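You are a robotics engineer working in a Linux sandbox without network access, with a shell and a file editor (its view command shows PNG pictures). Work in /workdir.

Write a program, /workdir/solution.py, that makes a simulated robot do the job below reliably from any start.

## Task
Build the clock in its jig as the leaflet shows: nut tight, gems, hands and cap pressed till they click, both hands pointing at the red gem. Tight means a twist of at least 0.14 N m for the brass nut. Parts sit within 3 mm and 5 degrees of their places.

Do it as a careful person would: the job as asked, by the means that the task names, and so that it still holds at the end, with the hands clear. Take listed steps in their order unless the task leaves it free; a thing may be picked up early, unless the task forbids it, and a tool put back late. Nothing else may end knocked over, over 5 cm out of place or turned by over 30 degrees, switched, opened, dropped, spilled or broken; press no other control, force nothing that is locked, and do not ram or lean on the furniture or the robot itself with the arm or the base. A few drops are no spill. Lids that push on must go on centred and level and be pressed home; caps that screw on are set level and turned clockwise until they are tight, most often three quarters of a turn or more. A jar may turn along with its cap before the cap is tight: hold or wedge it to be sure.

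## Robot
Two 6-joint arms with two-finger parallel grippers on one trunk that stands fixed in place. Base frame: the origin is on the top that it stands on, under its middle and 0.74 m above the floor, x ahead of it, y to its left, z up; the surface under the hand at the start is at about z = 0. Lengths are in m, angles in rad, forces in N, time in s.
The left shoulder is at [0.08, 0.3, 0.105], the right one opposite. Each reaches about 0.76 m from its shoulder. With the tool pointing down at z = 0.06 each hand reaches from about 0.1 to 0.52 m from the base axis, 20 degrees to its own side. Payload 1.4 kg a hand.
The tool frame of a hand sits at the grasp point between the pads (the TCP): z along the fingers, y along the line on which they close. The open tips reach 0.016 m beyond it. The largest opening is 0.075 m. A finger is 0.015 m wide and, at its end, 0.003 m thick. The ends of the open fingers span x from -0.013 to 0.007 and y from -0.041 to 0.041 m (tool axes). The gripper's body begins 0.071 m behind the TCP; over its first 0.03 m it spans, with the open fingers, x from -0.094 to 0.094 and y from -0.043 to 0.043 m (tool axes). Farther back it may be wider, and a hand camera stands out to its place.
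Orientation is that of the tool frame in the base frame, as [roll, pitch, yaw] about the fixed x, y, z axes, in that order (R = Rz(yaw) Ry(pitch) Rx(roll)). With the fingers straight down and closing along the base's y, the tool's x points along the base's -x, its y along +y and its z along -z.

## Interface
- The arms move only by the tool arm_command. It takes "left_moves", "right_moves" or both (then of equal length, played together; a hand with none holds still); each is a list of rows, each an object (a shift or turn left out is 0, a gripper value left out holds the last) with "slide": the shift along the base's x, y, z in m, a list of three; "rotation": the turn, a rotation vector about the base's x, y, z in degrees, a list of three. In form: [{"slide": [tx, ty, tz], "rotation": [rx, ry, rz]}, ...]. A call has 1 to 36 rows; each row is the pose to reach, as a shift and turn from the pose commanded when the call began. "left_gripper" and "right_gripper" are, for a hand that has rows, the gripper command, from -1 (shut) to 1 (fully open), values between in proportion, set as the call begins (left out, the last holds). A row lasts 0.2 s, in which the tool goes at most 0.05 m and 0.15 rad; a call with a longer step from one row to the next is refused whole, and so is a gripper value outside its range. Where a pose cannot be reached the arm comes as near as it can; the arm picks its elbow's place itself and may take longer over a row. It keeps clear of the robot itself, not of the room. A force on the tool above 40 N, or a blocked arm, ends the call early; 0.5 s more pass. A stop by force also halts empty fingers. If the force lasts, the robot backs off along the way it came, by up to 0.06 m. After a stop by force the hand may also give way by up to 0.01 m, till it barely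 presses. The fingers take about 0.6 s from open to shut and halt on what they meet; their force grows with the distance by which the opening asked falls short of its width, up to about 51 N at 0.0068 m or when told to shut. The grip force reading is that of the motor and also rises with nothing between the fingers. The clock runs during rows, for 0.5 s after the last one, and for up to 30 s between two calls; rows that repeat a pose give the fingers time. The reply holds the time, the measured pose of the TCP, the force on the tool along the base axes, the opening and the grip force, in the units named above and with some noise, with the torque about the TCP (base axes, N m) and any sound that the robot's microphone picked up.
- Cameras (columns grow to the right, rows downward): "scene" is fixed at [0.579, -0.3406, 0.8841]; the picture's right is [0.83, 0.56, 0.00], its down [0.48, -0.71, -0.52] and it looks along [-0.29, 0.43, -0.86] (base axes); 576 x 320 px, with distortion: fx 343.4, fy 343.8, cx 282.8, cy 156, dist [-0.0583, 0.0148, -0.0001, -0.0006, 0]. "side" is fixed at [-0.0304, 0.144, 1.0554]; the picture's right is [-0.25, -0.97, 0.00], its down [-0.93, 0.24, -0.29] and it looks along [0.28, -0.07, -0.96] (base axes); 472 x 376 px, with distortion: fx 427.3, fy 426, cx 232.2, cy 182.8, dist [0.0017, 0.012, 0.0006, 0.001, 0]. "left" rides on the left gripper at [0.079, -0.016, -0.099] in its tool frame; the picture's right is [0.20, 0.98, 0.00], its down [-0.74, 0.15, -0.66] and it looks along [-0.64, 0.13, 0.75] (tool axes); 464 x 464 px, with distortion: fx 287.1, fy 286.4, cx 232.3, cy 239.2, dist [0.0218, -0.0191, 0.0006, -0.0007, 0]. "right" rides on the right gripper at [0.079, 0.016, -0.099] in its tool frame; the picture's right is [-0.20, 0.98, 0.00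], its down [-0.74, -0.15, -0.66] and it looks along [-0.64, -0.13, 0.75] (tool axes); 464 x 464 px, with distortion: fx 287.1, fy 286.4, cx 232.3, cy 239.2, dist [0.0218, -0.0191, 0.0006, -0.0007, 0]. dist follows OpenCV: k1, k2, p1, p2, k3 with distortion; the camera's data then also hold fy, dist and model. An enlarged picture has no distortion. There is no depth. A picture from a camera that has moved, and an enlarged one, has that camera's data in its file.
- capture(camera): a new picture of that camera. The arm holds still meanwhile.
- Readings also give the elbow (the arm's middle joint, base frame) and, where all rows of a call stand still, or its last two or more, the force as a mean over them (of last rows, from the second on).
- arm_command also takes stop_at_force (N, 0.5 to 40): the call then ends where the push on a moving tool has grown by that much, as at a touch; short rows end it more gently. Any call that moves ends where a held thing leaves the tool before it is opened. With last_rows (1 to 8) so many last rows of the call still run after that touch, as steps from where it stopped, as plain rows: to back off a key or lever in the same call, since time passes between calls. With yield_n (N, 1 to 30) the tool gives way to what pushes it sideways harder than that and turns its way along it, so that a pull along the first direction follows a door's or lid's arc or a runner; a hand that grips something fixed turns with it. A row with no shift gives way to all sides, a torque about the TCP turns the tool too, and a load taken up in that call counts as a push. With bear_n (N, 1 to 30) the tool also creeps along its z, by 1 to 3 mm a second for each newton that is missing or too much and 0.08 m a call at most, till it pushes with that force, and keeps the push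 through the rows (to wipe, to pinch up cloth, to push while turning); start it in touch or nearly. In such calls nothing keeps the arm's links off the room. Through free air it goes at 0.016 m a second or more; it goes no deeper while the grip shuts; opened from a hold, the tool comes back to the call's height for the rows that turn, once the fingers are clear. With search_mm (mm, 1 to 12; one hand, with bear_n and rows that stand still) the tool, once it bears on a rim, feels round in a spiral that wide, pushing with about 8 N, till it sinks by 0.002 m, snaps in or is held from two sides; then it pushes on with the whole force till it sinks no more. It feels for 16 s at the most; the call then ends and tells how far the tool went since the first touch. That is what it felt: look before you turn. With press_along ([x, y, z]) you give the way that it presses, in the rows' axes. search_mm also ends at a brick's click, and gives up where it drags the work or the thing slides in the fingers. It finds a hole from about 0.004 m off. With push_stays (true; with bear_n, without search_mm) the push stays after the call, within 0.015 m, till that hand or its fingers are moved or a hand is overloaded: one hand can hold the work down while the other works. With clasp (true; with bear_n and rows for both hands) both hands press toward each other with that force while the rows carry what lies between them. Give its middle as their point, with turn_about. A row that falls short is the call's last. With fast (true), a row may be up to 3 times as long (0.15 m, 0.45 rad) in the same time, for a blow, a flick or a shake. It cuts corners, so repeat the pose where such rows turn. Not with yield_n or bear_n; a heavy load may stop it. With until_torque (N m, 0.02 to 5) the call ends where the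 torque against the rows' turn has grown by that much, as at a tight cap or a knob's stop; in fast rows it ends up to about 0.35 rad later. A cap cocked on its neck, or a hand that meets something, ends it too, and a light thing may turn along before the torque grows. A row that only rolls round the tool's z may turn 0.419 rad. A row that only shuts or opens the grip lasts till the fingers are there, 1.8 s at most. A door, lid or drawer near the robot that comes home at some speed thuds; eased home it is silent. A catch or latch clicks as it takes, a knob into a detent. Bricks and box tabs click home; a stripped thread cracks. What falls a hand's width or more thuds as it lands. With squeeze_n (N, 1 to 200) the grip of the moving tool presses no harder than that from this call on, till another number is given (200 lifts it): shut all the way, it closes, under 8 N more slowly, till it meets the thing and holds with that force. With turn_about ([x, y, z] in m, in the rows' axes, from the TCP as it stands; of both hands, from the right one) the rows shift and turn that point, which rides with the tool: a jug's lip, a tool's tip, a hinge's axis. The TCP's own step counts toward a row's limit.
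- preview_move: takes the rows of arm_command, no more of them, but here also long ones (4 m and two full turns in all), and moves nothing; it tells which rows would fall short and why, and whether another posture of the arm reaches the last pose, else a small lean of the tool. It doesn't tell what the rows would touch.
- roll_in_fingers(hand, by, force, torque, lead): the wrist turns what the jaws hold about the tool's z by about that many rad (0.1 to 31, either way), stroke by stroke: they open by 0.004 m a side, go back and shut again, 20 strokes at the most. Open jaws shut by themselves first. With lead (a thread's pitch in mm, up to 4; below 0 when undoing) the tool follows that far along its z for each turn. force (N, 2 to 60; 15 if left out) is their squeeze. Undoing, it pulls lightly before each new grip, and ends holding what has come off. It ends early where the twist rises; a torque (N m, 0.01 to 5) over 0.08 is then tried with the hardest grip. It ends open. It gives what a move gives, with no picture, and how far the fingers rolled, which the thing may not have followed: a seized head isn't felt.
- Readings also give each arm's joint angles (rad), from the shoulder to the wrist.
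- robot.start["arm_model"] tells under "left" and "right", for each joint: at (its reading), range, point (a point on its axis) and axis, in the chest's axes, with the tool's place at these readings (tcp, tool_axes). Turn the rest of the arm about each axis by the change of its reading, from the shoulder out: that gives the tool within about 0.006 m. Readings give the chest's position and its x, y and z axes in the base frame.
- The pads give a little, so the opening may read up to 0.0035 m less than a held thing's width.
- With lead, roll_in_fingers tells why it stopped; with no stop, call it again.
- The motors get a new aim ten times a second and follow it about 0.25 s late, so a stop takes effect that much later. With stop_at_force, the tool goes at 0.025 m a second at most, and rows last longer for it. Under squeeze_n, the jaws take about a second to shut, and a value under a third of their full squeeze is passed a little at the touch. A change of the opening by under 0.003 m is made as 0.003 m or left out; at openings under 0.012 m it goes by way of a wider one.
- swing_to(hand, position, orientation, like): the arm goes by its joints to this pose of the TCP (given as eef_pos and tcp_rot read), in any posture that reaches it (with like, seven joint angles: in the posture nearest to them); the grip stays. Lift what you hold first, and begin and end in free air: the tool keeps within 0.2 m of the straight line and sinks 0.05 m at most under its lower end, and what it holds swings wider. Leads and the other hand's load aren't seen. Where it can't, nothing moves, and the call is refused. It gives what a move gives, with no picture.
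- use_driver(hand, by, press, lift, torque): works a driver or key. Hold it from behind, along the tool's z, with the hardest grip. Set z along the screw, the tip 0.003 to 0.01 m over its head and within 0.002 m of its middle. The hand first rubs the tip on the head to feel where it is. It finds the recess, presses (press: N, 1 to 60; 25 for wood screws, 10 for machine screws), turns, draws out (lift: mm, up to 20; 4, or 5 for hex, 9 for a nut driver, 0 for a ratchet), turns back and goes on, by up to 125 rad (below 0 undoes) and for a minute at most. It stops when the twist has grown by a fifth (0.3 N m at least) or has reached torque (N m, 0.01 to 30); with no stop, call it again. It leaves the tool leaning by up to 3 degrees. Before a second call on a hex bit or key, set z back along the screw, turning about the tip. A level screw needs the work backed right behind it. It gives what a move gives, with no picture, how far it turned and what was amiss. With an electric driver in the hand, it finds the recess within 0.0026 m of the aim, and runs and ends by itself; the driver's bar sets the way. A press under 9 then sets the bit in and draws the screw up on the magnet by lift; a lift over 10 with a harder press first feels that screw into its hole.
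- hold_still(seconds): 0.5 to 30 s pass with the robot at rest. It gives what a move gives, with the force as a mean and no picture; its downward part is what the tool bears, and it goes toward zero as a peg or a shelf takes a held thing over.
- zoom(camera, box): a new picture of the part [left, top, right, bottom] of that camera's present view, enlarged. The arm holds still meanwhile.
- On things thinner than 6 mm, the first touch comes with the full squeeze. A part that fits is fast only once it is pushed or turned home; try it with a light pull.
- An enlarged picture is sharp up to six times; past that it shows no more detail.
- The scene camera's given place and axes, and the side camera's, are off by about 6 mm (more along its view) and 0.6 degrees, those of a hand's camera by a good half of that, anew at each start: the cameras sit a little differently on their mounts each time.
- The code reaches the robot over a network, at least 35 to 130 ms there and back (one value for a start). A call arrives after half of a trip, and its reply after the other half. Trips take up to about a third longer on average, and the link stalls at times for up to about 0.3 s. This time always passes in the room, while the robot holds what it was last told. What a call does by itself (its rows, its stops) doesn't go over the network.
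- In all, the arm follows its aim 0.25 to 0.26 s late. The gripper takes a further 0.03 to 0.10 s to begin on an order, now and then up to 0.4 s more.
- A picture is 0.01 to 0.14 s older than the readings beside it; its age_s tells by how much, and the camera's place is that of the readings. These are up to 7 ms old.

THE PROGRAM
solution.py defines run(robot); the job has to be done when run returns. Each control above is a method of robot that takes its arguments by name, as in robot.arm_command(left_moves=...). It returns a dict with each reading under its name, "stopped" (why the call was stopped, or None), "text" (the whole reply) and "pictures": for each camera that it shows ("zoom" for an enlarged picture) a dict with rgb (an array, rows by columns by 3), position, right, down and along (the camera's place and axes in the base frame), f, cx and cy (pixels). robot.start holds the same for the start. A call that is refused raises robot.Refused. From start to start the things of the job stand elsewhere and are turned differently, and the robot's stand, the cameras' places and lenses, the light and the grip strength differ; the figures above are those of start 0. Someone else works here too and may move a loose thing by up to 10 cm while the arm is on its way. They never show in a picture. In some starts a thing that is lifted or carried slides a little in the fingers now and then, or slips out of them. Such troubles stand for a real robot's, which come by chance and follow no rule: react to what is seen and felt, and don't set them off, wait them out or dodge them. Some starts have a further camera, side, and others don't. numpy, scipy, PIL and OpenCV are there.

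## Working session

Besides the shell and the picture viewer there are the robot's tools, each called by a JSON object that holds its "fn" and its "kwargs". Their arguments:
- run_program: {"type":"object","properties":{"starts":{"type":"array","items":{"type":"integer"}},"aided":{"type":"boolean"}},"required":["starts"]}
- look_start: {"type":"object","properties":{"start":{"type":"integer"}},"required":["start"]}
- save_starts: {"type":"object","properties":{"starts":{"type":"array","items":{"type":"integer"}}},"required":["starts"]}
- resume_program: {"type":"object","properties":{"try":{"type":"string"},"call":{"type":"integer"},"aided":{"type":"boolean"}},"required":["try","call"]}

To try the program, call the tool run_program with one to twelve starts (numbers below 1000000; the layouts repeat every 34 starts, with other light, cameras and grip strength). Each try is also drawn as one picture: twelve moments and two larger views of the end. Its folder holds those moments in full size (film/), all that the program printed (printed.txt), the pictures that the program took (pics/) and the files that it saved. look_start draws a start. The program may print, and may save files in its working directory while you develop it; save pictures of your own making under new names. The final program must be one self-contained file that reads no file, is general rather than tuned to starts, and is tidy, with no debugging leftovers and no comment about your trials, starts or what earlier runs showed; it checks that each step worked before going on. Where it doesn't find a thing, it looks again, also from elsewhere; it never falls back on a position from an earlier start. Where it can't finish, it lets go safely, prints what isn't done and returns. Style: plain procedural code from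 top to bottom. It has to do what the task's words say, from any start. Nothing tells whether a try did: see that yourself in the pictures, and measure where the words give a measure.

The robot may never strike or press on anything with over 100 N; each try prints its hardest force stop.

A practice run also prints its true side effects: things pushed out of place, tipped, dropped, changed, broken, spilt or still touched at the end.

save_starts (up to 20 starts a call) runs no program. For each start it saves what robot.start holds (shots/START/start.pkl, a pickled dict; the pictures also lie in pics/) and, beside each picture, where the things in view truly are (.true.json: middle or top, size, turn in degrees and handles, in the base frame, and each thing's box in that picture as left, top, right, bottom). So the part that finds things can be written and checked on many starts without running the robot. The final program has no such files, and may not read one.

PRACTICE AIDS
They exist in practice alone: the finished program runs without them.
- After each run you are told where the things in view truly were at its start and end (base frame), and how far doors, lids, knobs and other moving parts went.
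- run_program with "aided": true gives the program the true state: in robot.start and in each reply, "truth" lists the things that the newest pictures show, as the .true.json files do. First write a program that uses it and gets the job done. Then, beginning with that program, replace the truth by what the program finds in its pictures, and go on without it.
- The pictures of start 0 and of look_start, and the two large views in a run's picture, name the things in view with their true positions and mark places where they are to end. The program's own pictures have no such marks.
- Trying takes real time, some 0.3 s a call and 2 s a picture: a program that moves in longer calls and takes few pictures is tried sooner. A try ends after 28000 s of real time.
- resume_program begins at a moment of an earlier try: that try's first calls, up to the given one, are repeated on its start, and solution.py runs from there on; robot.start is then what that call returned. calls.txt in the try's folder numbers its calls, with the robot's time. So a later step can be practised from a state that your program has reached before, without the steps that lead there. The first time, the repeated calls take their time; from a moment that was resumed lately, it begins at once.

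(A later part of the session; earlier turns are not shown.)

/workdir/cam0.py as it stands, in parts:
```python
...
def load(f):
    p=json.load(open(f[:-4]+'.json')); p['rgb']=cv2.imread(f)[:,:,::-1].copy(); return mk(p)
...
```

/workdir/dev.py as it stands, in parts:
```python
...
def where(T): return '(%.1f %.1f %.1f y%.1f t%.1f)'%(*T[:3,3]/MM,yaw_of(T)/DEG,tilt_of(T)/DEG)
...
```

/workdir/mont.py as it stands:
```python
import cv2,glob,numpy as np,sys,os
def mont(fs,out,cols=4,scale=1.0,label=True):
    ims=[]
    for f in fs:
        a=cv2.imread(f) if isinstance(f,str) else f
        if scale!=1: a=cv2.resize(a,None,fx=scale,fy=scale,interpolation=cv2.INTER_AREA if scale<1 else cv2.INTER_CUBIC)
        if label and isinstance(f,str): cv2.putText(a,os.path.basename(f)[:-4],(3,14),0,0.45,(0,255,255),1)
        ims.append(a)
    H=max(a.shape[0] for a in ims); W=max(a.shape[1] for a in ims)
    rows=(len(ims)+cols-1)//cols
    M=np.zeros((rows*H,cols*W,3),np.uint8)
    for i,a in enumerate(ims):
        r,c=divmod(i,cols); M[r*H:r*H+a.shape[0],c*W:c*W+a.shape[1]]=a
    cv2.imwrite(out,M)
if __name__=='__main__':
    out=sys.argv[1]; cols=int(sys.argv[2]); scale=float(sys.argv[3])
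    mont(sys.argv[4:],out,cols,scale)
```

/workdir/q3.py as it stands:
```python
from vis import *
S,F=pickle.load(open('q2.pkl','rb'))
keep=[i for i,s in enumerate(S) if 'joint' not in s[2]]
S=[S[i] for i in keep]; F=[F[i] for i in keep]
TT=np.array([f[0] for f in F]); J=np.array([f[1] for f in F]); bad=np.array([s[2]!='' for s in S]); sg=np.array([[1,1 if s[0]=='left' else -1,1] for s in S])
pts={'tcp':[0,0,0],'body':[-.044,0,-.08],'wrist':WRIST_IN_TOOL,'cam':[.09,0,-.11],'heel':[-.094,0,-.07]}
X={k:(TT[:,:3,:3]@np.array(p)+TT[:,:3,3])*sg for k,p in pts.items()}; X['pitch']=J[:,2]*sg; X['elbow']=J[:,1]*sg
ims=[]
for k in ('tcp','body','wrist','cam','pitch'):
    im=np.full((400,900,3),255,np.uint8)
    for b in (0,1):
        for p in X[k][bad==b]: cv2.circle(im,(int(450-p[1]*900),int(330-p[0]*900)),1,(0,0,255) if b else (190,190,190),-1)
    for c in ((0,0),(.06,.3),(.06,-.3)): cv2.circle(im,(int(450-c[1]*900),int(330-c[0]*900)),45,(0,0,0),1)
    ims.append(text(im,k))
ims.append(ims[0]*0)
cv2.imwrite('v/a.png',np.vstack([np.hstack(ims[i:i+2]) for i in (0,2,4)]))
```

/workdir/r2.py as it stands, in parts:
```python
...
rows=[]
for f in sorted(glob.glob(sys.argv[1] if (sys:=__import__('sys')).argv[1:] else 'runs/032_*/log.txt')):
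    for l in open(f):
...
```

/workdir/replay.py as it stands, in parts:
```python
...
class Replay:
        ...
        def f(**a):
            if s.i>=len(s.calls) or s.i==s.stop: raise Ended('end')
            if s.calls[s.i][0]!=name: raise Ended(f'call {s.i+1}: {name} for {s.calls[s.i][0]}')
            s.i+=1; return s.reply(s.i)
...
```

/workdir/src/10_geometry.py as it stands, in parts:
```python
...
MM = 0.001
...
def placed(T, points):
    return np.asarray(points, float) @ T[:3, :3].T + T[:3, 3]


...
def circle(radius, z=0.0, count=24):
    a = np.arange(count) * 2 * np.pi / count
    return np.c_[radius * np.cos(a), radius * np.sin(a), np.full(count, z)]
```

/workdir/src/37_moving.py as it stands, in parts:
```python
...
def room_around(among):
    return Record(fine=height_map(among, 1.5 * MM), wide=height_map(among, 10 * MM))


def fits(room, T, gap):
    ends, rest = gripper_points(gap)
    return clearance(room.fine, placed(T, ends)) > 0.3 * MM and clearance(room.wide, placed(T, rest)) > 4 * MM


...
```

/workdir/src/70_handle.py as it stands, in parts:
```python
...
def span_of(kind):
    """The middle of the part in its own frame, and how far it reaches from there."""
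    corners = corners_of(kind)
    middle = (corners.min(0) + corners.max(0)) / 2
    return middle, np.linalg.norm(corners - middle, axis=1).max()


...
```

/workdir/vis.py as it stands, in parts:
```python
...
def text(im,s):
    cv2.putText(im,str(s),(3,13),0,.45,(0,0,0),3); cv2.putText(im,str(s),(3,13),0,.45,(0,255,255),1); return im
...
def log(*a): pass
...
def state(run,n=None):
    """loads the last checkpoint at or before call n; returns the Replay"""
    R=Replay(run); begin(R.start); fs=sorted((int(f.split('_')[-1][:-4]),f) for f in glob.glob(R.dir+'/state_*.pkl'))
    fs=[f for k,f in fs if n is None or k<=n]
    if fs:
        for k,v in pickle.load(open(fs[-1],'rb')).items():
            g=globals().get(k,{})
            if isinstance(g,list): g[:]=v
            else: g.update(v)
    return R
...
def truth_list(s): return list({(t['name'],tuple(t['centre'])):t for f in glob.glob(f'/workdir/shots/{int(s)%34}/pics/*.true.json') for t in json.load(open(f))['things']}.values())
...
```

View /workdir/v/a.png

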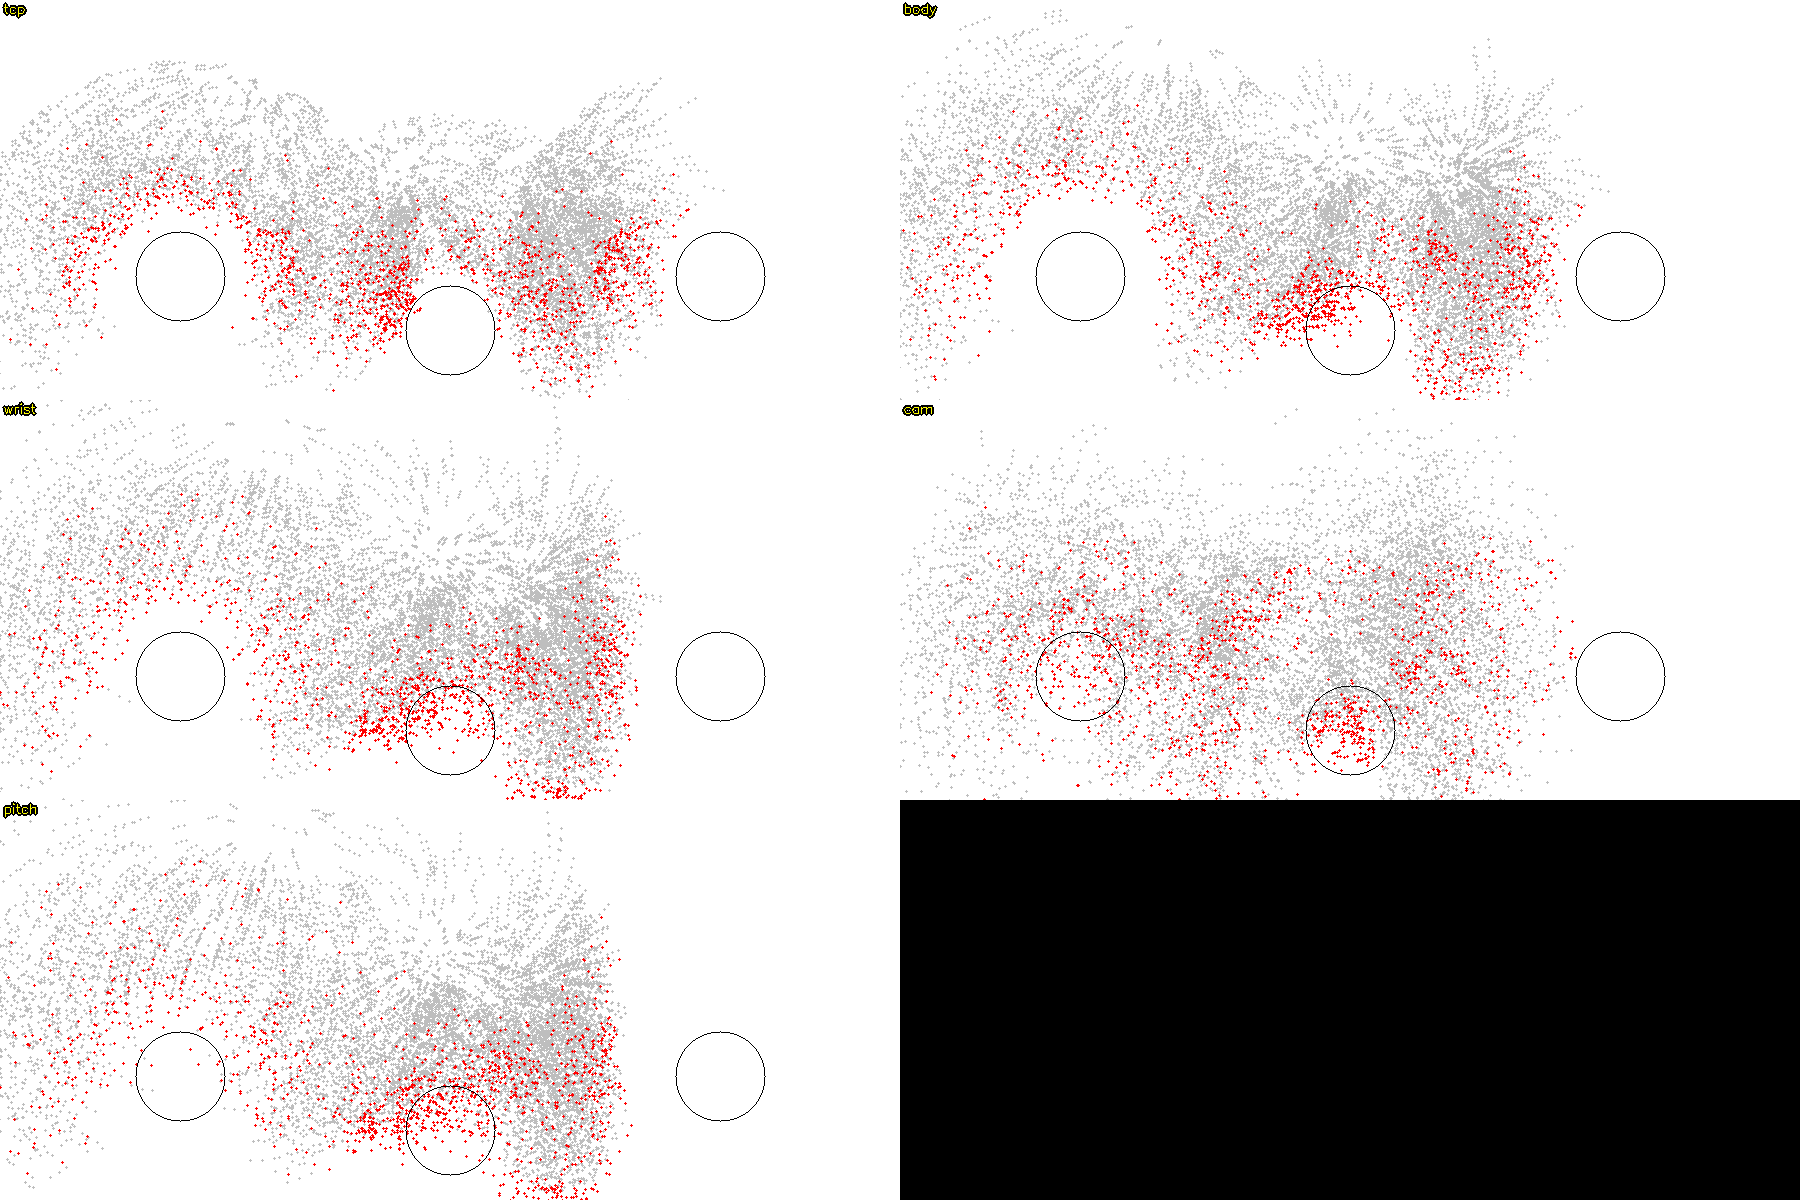

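```bash
cd /workdir && cat >> q3.py <<'E'
if __name__=='__main__':
    p=X['tcp']; far=np.linalg.norm(p[:,:2]-[.06,.3],axis=1)>.2
    def pl(a,b,m,name,o=(100,380),k=1500):
        im=np.full((400,600,3),255,np.uint8)
        for t in np.arange(-.3,.4,.05):
            cv2.line(im,(int(o[0]+t*k),0),(int(o[0]+t*k),400),(230,230,200),1+(abs(t)<.01)); cv2.line(im,(0,int(o[1]-t*k)),(600,int(o[1]-t*k)),(230,230,200),1+(abs(t)<.01))
        for v in (0,1):
            for x,y in zip(a[m&(bad==v)],b[m&(bad==v)]): cv2.circle(im,(int(o[0]+x*k),int(o[1]-y*k)),1,(0,0,255) if v else (170,170,170),-1)
        return text(im,name)
    ro=lambda k:np.linalg.norm(X[k][:,:2]-[.06,.3],axis=1); rc=lambda k:np.linalg.norm(X[k][:,:2],axis=1)
    ims=[pl(p[:,0],p[:,2],far,'tcp x z far',(200,380)),pl(ro('tcp'),p[:,2],~far,'tcp r z own'),pl(ro('body'),X['body'][:,2],~far,'body r z own'),pl(ro('cam'),X['cam'][:,2],~far,'cam r z own'),
         pl(rc('tcp'),p[:,2],far,'tcp rc z'),pl(rc('cam'),X['cam'][:,2],far,'cam rc z')]
    cv2.imwrite('v/a.png',np.vstack([np.hstack(ims[i:i+3]) for i in (0,3)]))
E
python3 q3.py
```

```text
(no output)
```

View /workdir/v/a.png

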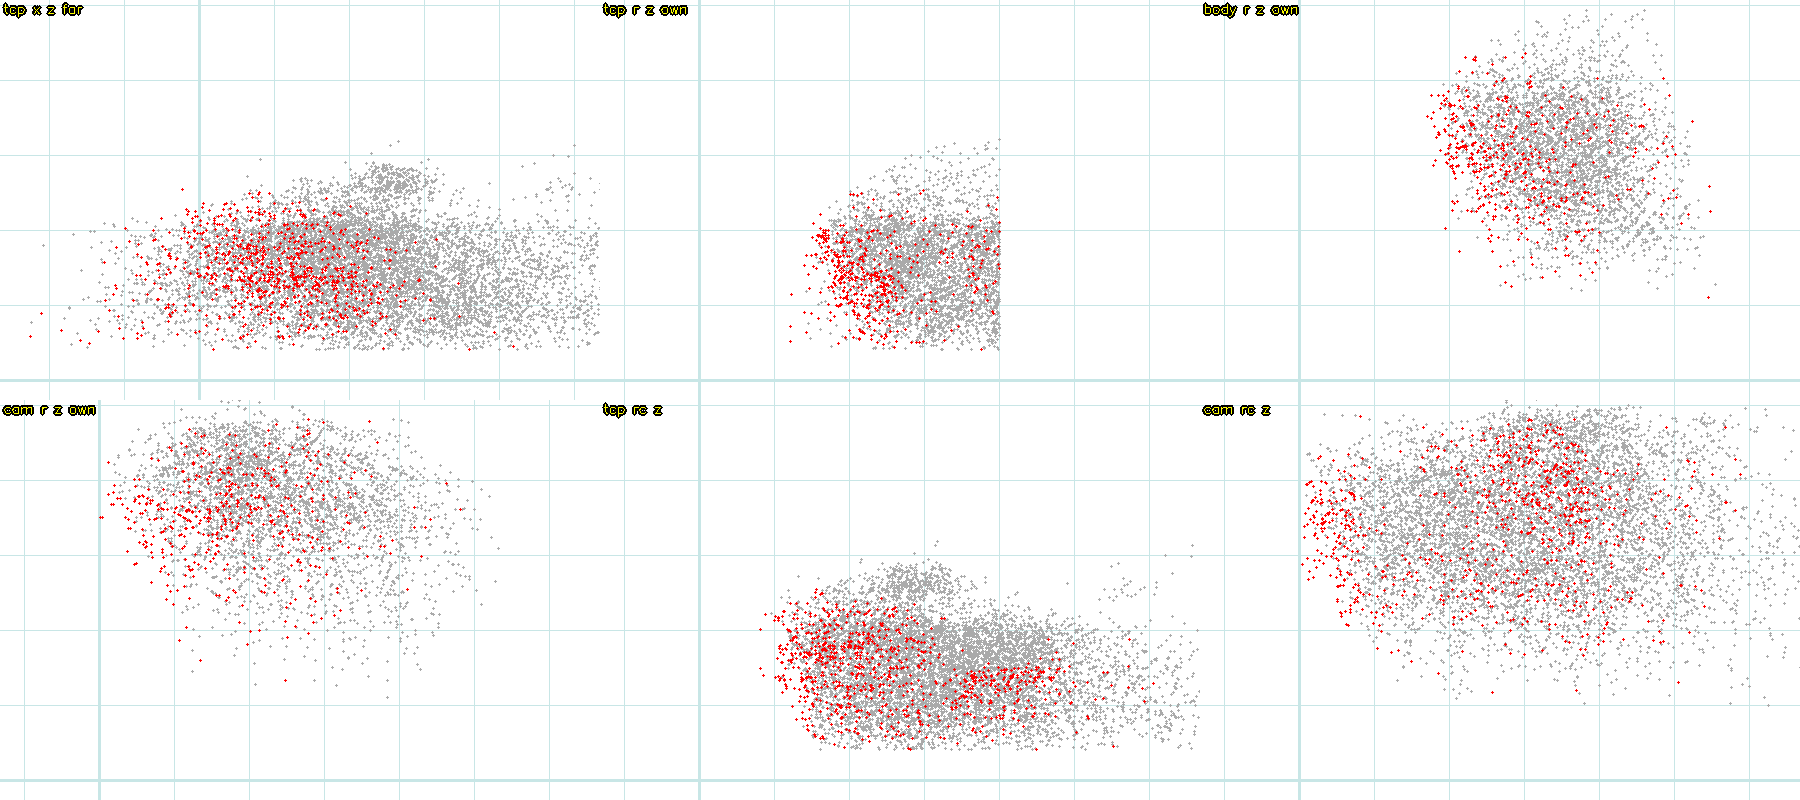

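```bash
cd /workdir && cat > q4.py <<'E'
from q3 import *
from scipy.optimize import minimize
R_=TT[:,:3,:3]; t_=TT[:,:3,3]
def seg(P,a,b):
    d=b-a; s=np.clip((P-a)@d/(d@d),0,1); return np.linalg.norm(P-a-s[...,None]*d,axis=-1)
def clear(x,parts=False):
    sp=x[:18].reshape(6,3); P=(np.einsum('nij,pj->npi',R_,np.c_[sp[:,0],np.zeros(6),sp[:,1]])+t_[:,None])*sg[:,None]; y=x[18:]
    d=[seg(P,np.array([y[0],0,0]),np.array([y[0],0,y[1]]))-y[2], seg(P,np.array([.06,.3,0]),np.array([.06,.3,y[3]]))-y[4], seg(P,np.array([.06,-.3,0]),np.array([.06,-.3,y[5]]))-y[6],
       seg(P,np.array([y[7],-y[8],y[9]]),np.array([y[7],y[8],y[9]]))-y[10]]
    d=np.stack(d,-1)-sp[None,:,2:]
    return d if parts else d.min((1,2))
def loss(x):
    c=clear(x)/.004; return np.mean(np.log1p(np.logaddexp(0,np.where(bad,c,-c)))*np.where(bad,3,1))
x0=np.r_[[0,0,.02, -.03,-.04,.04, -.07,-.08,.04, -.01,-.09,.04, .09,-.11,.035, -.044,-.15,.04],0,.13,.04,.12,.045,.12,.045,.0,.3,.1,.02]
if __name__=='__main__':
  r=minimize(loss,x0,method='BFGS',options=dict(maxiter=70,eps=2e-4)); x=r.x; np.save('q4.npy',x)
  print(r.fun,loss(x0)); print((x[:18].reshape(6,3)/MM).round(),(x[18:]/MM).round()); c=clear(x)
  for m in (-.01,-.005,0,.005,.01,.02,.03): print(m,'bad passed',(bad&(c>m)).sum(),'good refused',(~bad&(c<=m)).sum())
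  d=clear(x,True)[bad].reshape(bad.sum(),-1).argmin(1); print(np.bincount(d,minlength=24).reshape(6,4))
E
sed -i "s/^if __name__=='__main__':$/if __name__=='__main__':/" q3.py; time python3 q4.py
```

```text
0.23245077645329518 0.594962377099517
[[  38.   42.   -2.]
 [ -66.  -78.   34.]
 [ -53.  -96.   69.]
 [  -5.  -79.   58.]
 [  71. -104.   35.]
 [ -34. -133.   18.]] [ -26.  157.   24.   99.   63.   75.   79. -119.  294.   92.   22.]
-0.01 bad passed 747 good refused 385
-0.005 bad passed 545 good refused 630
0 bad passed 356 good refused 1009
0.005 bad passed 219 good refused 1554
0.01 bad passed 132 good refused 2201
0.02 bad passed 40 good refused 3731
0.03 bad passed 9 good refused 5221
[[  0  49  10   0]
 [  0   0   0   0]
 [379  34 180  91]
 [ 43 217  48   7]
 [186 154   1  19]
 [  0   0   0   0]]
real	1m21.324s
user	1m19.512s
sys	0m0.110s
```

```bash
cd /workdir && cat > q5.py <<'E'
from q3 import *
room=room_around([]); p=X['tcp']
ok=np.array([fits(room,T,.03) for T in TT])&(p[:,0]>.085)
print(ok.sum(),(ok&bad).sum())
def dist(pt,c,zmax=None):
    P=(TT[:,:3,:3]@np.array(pt)+TT[:,:3,3])*sg
    return np.hypot(np.linalg.norm(P[:,:2]-c,axis=1),np.maximum(P[:,2]-(zmax or 9),0))
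for name,c,m in (('own',[.06,.3],p[:,1]>.15),('oth',[.06,-.3],p[:,1]<-.15),('col',[0,0],abs(p[:,1])<=.15)):
    m=m&ok; print(name,m.sum(),(m&bad).sum())
    res=[]
    for bx in (-.06,-.044,-.02,0):
      for bz in (-.04,-.07,-.09,-.11):
        for zm in (.06,.1,.14,None):
            d=dist([bx,0,bz],c,zm)
            if (m&bad).sum():
                th=np.percentile(d[m&bad],97); res.append(((m&~bad&(d<=th)).sum(),bx,bz,zm,round(th,3),round(d[m&bad].max(),3)))
    print(sorted(res,key=lambda r:r[0])[:4])
E
python3 q5.py
```

```text
6107 94
own 2295 48
[(np.int64(651), -0.02, -0.04, 0.06, np.float64(0.16), np.float64(0.171)), (np.int64(708), -0.02, -0.07, 0.06, np.float64(0.175), np.float64(0.186)), (np.int64(715), -0.044, -0.04, 0.06, np.float64(0.175), np.float64(0.18)), (np.int64(754), 0, -0.07, 0.06, np.float64(0.171), np.float64(0.181))]
oth 952 39
[(np.int64(199), -0.02, -0.09, 0.06, np.float64(0.176), np.float64(0.18)), (np.int64(239), -0.044, -0.11, 0.06, np.float64(0.19), np.float64(0.194)), (np.int64(240), -0.02, -0.07, 0.06, np.float64(0.168), np.float64(0.177)), (np.int64(248), -0.02, -0.11, 0.06, np.float64(0.194), np.float64(0.198))]
col 2860 7
[(np.int64(489), -0.06, -0.11, 0.06, np.float64(0.18), np.float64(0.184)), (np.int64(526), -0.044, -0.11, 0.06, np.float64(0.183), np.float64(0.186)), (np.int64(603), -0.06, -0.09, 0.06, np.float64(0.176), np.float64(0.179)), (np.int64(664), -0.02, -0.11, 0.06, np.float64(0.19), np.float64(0.192))]
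```

```bash
cd /workdir && cat > q6.py <<'E'
from q3 import *
from scipy.optimize import minimize
room=room_around([]); p=X['tcp']
ok=np.array([fits(room,T,.03) for T in TT])&(p[:,0]>.06)&(np.abs(p[:,1])>.1)
T=TT[ok]; b=bad[ok]; s=sg[ok]; print(ok.sum(),b.sum())
def clear(x):
    sp=x[:9].reshape(3,3); P=(np.einsum('nij,pj->npi',T[:,:3,:3],np.c_[sp[:,0],np.zeros(3),sp[:,1]])+T[:,None,:3,3]); P[...,1]=np.abs(P[...,1])
    return (np.hypot(np.linalg.norm(P[...,:2]-[x[10],.3],axis=-1),np.maximum(P[...,2]-x[9],0))-sp[:,2]).min(1)
def loss(x):
    c=clear(x)/.003; return np.mean(np.log1p(np.logaddexp(0,np.where(b,c,-c)))*np.where(b,6,1))
x=np.r_[0,.016,.09,-.04,-.085,.14,.07,-.1,.1,.09,.06]
for _ in range(2): x=minimize(loss,x,method='Powell',options=dict(maxfev=6000)).x
print((x/MM).round(),loss(x)); c=clear(x)
for m in (-.01,-.005,0,.005,.01,.02,.03): print(m,'bad passed',(b&(c>m)).sum(),'good refused',(~b&(c<=m)).sum())
E
python3 q6.py
```

```text
5117 142
[14349.    52.    85.    -5.   -20.   178.   -21.  -167.   252.    -7.     3.] 0.08732950916989891
-0.01 bad passed 83 good refused 31
-0.005 bad passed 46 good refused 69
0 bad passed 21 good refused 145
0.005 bad passed 10 good refused 266
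0.01 bad passed 7 good refused 434
0.02 bad passed 5 good refused 880
0.03 bad passed 1 good refused 1390
```

```bash
cd /workdir && cat > q7.py <<'E'
from q3 import *
p=X['tcp']
L=sorted((round(np.hypot(t['centre'][0],abs(t['centre'][1])-.3)*1000),s,t['name'],t['centre'][:2],t.get('tilt')) for s in range(34) for t in truth_list(s) if 'centre' in t)
print(L[:9])
im=np.full((800,1400,3),255,np.uint8); k=3000
uv=lambda x,y:(int(700-(y-.3)*k),int(750-x*k))
for i in np.argsort(bad):
    tip=(TT[i,:3,:3]@[0,0,.016]+TT[i,:3,3]); 
    if tip[2]<.05:
        oth=p[i,1]<0; cv2.circle(im,uv(tip[0],abs(tip[1])),3+2*int(oth),(0,0,255) if bad[i] else (150,150,150),1 if oth else -1)
cv2.circle(im,uv(0,.3),int(.178*k),(0,0,0),1); cv2.rectangle(im,uv(.02,.2),uv(.1,.4),(0,0,0),1)
for l in L[:40]: cv2.circle(im,uv(l[3][0],abs(l[3][1])),9,(255,0,0) if 'gem' in l[2] else (0,160,0),2)
cv2.imwrite('v/a.png',im)
E
python3 q7.py
```

```text
[(143, 15, 'pink gem', [0.143, 0.289], 0), (148, 30, 'pink gem', [0.109, 0.2], 0), (150, 29, 'blue gem', [0.067, 0.166], 31), (168, 17, 'pink gem', [0.121, 0.183], 31), (168, 19, 'clock movement', [0.146, 0.217], 0), (172, 14, 'clock movement', [0.135, 0.194], 0), (173, 15, 'blue gem', [0.163, 0.241], 31), (175, 25, 'pink gem', [0.051, 0.133], 0), (176, 8, 'blue gem', [0.158, 0.223], 31)]
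```

View /workdir/v/a.png

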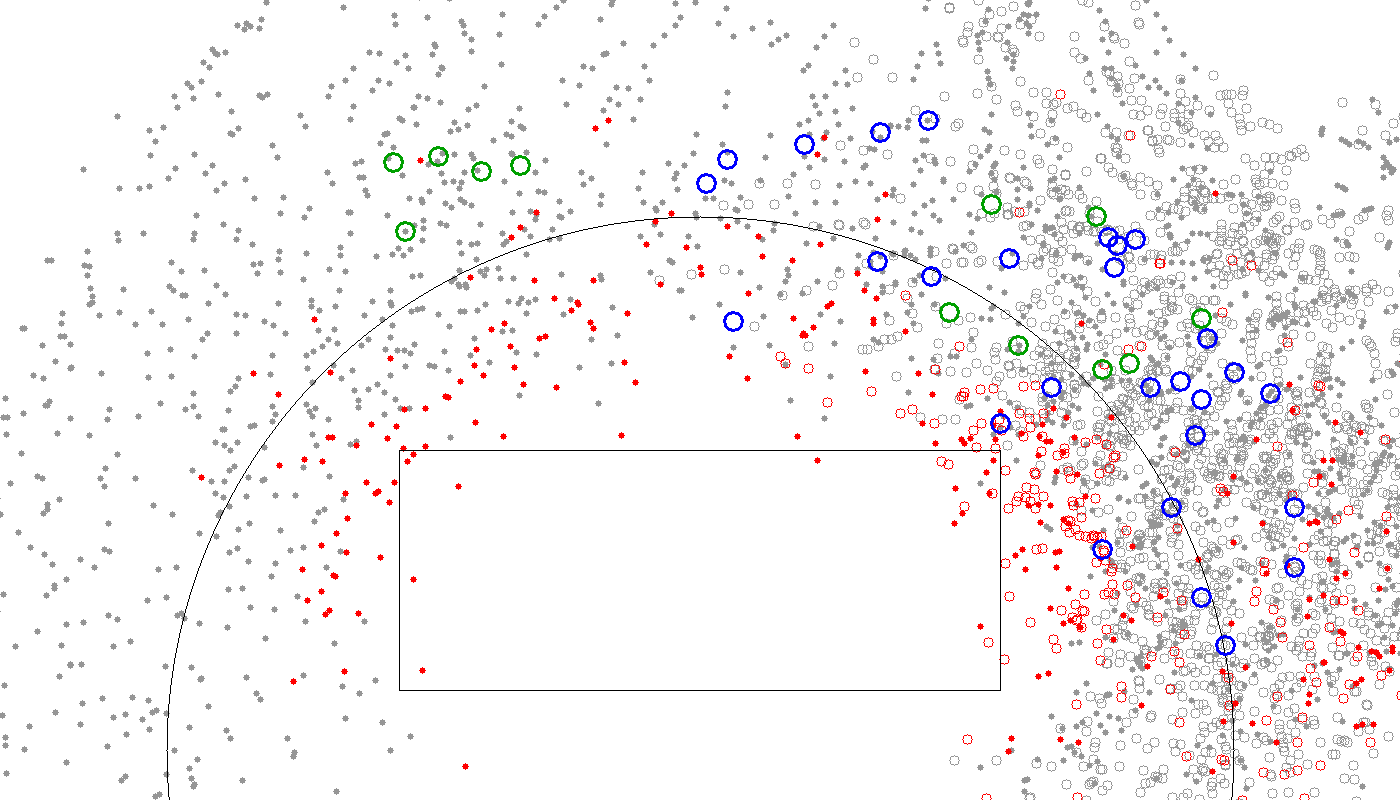

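```bash
cd /workdir && cat > q6.py <<'E'
from q3 import *
p=X['tcp']; room=room_around([])
ok=(p[:,0]>.0)&(np.abs(p[:,1])>.12)&(np.hypot(p[:,0]-.06,abs(p[:,1])-.3)<.24)
T=TT[ok]; b=bad[ok]; print(ok.sum(),b.sum()); fit_ok=np.array([fits(room,t,.03) for t in T])
def clear(x):
    sp=x[:12].reshape(4,3); P=(np.einsum('nij,pj->npi',T[:,:3,:3],np.c_[sp[:,0],np.zeros(4),sp[:,1]])+T[:,None,:3,3]); P[...,1]=np.abs(P[...,1])
    return np.linalg.norm(np.maximum(np.abs(P-[.06,.3,0])-x[12:15],0),axis=-1)-sp[:,2]
def res(x):
    c=clear(x).min(1)/.003; return np.r_[np.sqrt(np.log1p(np.logaddexp(0,np.where(b,c,-c)))*np.where(b,4,1)*np.where(fit_ok,2,.5)+1e-9),(x-x0)/.02]
x0=np.r_[0,0,.03,-.06,-.08,.05,-.01,-.07,.05,.08,-.1,.04,.04,.1,.07]
from scipy.optimize import minimize
x=minimize(lambda x:np.sum(res(x)**2),x0,method='Powell',options=dict(maxfev=9000)).x
print((x/MM).round()); c=clear(x).min(1); print(np.bincount(clear(x)[b].argmin(1)))
for m in (-.01,-.005,0,.005,.01,.02,.03): print(m,'bad passed',(b&fit_ok&(c>m)).sum(),'good refused',(~b&fit_ok&(c<=m)).sum(),'all',(b&(c>m)).sum(),(~b&(c<=m)).sum())
E
python3 q6.py
```

```text
7475 752
[ -7. -24. 143. -54. -89. 158. -10. -73.  50. 108. -33.  98. -29.  16.  20.]
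[607  27   0 118]
-0.01 bad passed 162 good refused 38 all 436 234
-0.005 bad passed 112 good refused 90 all 306 374
0 bad passed 60 good refused 188 all 187 601
0.005 bad passed 44 good refused 372 all 113 956
0.01 bad passed 37 good refused 606 all 81 1346
0.02 bad passed 29 good refused 1241 all 64 2271
0.03 bad passed 22 good refused 1916 all 51 3176
```

```bash
cd /workdir && cat > q8.py <<'E'
from vis import *
import re
for d in sorted(glob.glob('runs/03[12]_*')):
    run=d[5:]; s=int(run.split('start')[1]); fs=sorted((int(f.split('_')[-1][:-4]),f) for f in glob.glob(d+'/state_*.pkl'))
    if not fs: continue
    th=pickle.load(open(fs[0][1],'rb'))['things']; out=[]
    for t in truth_list(s):
        if 'centre' not in t: continue
        n=t['name']; k={'clock movement':'movement','gem tray':'tray'}.get(n,n)
        c=[x for x in th if x.kind==k or x.kind in n.split()]
        if not any(w in n for w in ('gem','movement','washer','nut','hand','cap','tray','dial')): continue
        dd=min([np.linalg.norm(placed(x.T,span_of(x.kind)[0])[:2]-t['centre'][:2]) for x in c],default=9)
        if dd>.012: out.append((n,round(dd*1000) if dd<9 else 'none',t.get('tilt')))
    log_=open(d+'/log.txt').read()
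    print(run,len(th),out,'| failed inspects',re.findall(r'inspect failed (\w+ ?[a-z]*)',log_)[::2][:6] if '031' in run else '')
E
python3 q8.py; grep -h " lay " runs/031_*/log.txt | wc -l; grep -h -B12 " lay " runs/031_*/log.txt | grep -o "in hand [a-z ]* q" | sort | uniq -c
```

```text
031_start0 23 [('clock movement', 14, 0), ('clock dial', 15, 0), ('steel washer', 12, 0), ('hour hand', 14, 0), ('centre cap', 12, 0), ('blue gem', 13, 31)] | failed inspects []
031_start1 22 [('clock movement', 'none', 0)] | failed inspects []
031_start14 21 [('clock movement', 'none', 0), ('rubber washer', 17, 0), ('clock dial', 13, 0), ('steel washer', 18, 0), ('brass nut', 18, 0), ('hour hand', 19, 0), ('minute hand', 19, 0), ('centre cap', 19, 0), ('green gem', 18, 0), ('pink gem', 18, 0), ('blue gem', 291, 31), ('green gem', 19, 31), ('pink gem', 16, 134), ('blue gem', 18, 180), ('green gem', 18, 0), ('pink gem', 16, 0)] | failed inspects []
031_start16 23 [] | failed inspects []
031_start19 22 [('clock movement', 'none', 0), ('rubber washer', 14, 0), ('clock dial', 14, 0), ('steel washer', 13, 0), ('brass nut', 13, 0), ('hour hand', 14, 0), ('minute hand', 13, 0), ('centre cap', 15, 0), ('green gem', 13, 31), ('pink gem', 16, 31), ('blue gem', 15, 31), ('green gem', 15, 0), ('pink gem', 14, 0), ('blue gem', 13, 0), ('green gem', 16, 0), ('pink gem', 14, 0)] | failed inspects ['blue gem', 'pink gem']
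031_start2 20 [('clock movement', 'none', 0), ('hour hand', 'none', 0), ('blue gem', 389, 31)] | failed inspects []
031_start20 22 [('clock movement', 'none', 0)] | failed inspects []
031_start25 23 [('rubber washer', 14, 0), ('steel washer', 14, 0), ('brass nut', 14, 0), ('hour hand', 13, 0), ('minute hand', 15, 0), ('centre cap', 17, 0), ('green gem', 13, 0), ('green gem', 14, 119), ('pink gem', 15, 90), ('blue gem', 13, 0), ('green gem', 16, 90)] | failed inspects ['red gem']
031_start27 23 [] | failed inspects ['pink gem']
031_start3 22 [('clock movement', 'none', 0)] | failed inspects ['pink gem']
031_start6 23 [('brass nut', 12, 0), ('centre cap', 13, 0), ('green gem', 14, 31)] | failed inspects ['movement ']
031_start9 24 [('clock movement', 18, 0), ('rubber washer', 21, 0), ('clock dial', 31, 0), ('steel washer', 21, 0), ('brass nut', 25, 0), ('hour hand', 25, 0), ('minute hand', 25, 0), ('centre cap', 23, 125), ('pink gem', 19, 0), ('pink gem', 13, 0), ('blue gem', 17, 0)] | failed inspects []
032_start10 22 [('clock movement', 13, 0), ('clock dial', 16, 0), ('pink gem', 193, 0)] | failed inspects 
032_start12 23 [('clock dial', 16, 0), ('minute hand', 13, 0), ('centre cap', 13, 0)] | failed inspects 
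032_start15 21 [('clock movement', 12, 0), ('clock dial', 13, 0), ('blue gem', 182, 31), ('pink gem', 169, 0)] | failed inspects 
032_start17 21 [('pink gem', 83, 31)] | failed inspects 
032_start28 23 [] | failed inspects 
032_start29 22 [('clock movement', 15, 0), ('clock dial', 16, 0), ('centre cap', 14, 0), ('blue gem', 291, 31)] | failed inspects 
032_start30 22 [('pink gem', 169, 0)] | failed inspects 
032_start31 22 [('clock movement', 'none', 0), ('rubber washer', 17, 0), ('clock dial', 16, 0), ('steel washer', 15, 0), ('brass nut', 15, 0), ('hour hand', 17, 0), ('minute hand', 17, 0), ('centre cap', 15, 0), ('pink gem', 12, 0), ('green gem', 18, 31), ('blue gem', 12, 0)] | failed inspects 
032_start32 23 [] | failed inspects 
032_start4 23 [('clock movement', 14, 0), ('clock dial', 15, 0)] | failed inspects 
032_start7 21 [('clock movement', 'none', 0), ('clock dial', 15, 0), ('hour hand', 'none', 0)] | failed inspects 
032_start8 20 [('clock movement', 'none', 0), ('blue gem', 168, 31), ('pink gem', 105, 0)] | failed inspects 
10
      1 in hand blue gem q
      2 in hand green gem q
      2 in hand pink gem q
      1 in hand red gem q
```

```bash
cd /workdir && python3 - <<'E'
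from vis import *
import collections
print(collections.Counter(t['name'] for s in range(34) for t in truth_list(s)))
j=json.load(open(glob.glob('shots/20/pics/*scene.true.json')[0])); print(j.keys(), {k:v for k,v in j.items() if k!='things'})
E
cat ed.py p1.py; grep -n "inspect failed" -B6 -A6 runs/031_start6/log.txt | cut -c1-200 | head -40
```

```text
Counter({'green gem': 103, 'pink gem': 101, 'blue gem': 70, 'clock movement': 34, 'rubber washer': 34, 'clock dial': 34, 'steel washer': 34, 'brass nut': 34, 'hour hand': 34, 'minute hand': 34, 'centre cap': 32})
dict_keys(['time_s', 'things']) {'time_s': 0.0}
def sub(f,a,b,count=1):
    f='/workdir/src/'+f+'.py'; s=open(f).read(); assert s.count(a)>=1,(f,a); assert count!=1 or s.count(a)==1,(f,a,s.count(a)); open(f,'w').write(s.replace(a,b))
def swap(f,start,end,b):
    """replaces from `start` up to (not including) `end`"""
    f='/workdir/src/'+f+'.py'; s=open(f).read(); i=s.index(start); j=s.index(end,i+1) if end else len(s); open(f,'w').write(s[:i]+b+s[j:])
# p1.py run kind [n]: why is there no plan
from vis import *
import collections
def why(thing):
    room=room_around(all_but(thing)); kind,T=thing.kind,thing.T
    T = pose(turn(UP * np.arctan2(T[1, 2], T[0, 2])) @ turn([0, tilt_of(T), 0]), T[:3, 3]); C=collections.Counter()
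    for az in range(0,360,15):
        for lean in range(-180,180,5):
            R=T[:3,:3]@hand_turn(az*DEG,lean*DEG)
            if R[2,2]<-np.cos(41*DEG) and abs(R[2,1])<0.2:
                G=T@grasp(kind,az*DEG,lean*DEG,1*MM); ends,rest=gripper_points(open_gap(kind,6))
                for h in HANDS:
                    if strain(h,G,HOVER,.06)<np.inf: C[h,bool(clearance(room.fine,placed(G,ends))>.3*MM),bool(clearance(room.wide,placed(G,rest))>4*MM)]+=1
    print(kind,where(thing.T),'axis az',round(np.arctan2(T[1,2],T[0,2])/DEG),'(hand,ends,rest)',dict(C))
if __name__=='__main__':
    run,kind=sys.argv[1],sys.argv[2]; R=state(run,int(sys.argv[3]) if len(sys.argv)>3 else None)
    for t in things: t.laid=getattr(t,'laid',0)
    for t in loose(kind): why(t)
1-[41 269s] survey [('base', '(331.4 325.0 0.0 y-1.2 t0.0)'), ('tray', '(286.2 96.0 0.0 y-4.0 t0.0)'), ('dial', '(365.5 628.6 30.0 y-10.6 t0.0)'), ('board', '(445.0 72.5 0.0 y-1.0 t0.0)'), ('rubber wa
2-[41 269s] CHECKPOINT survey
3-[41 269s] plan movement (145.1 510.0 0.3 y-164.3 t0.5) left (145.2 510.5 35.3 y-89.3 t179.5) lean 0.0 direct True 0.14 gap 28.0
4:[45 291s] inspect failed movement None
5:[46 292s] inspect failed movement None
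6-[48 295s] search ['movement'] [160.0, 525.0, 0.0] 1 []
7-[50 298s] search ['movement'] [160.0, 445.0, 0.0] 1 []
8-[52 300s] search ['movement'] [200.0, 565.0, 0.0] 1 []
9-[54 303s] search ['movement'] [40.0, 485.0, 0.0] 1 []
10-[56 306s] search ['movement'] [200.0, 285.0, 0.0] 1 []
11-[58 309s] search ['movement'] [160.0, 205.0, 0.0] 1 []
```

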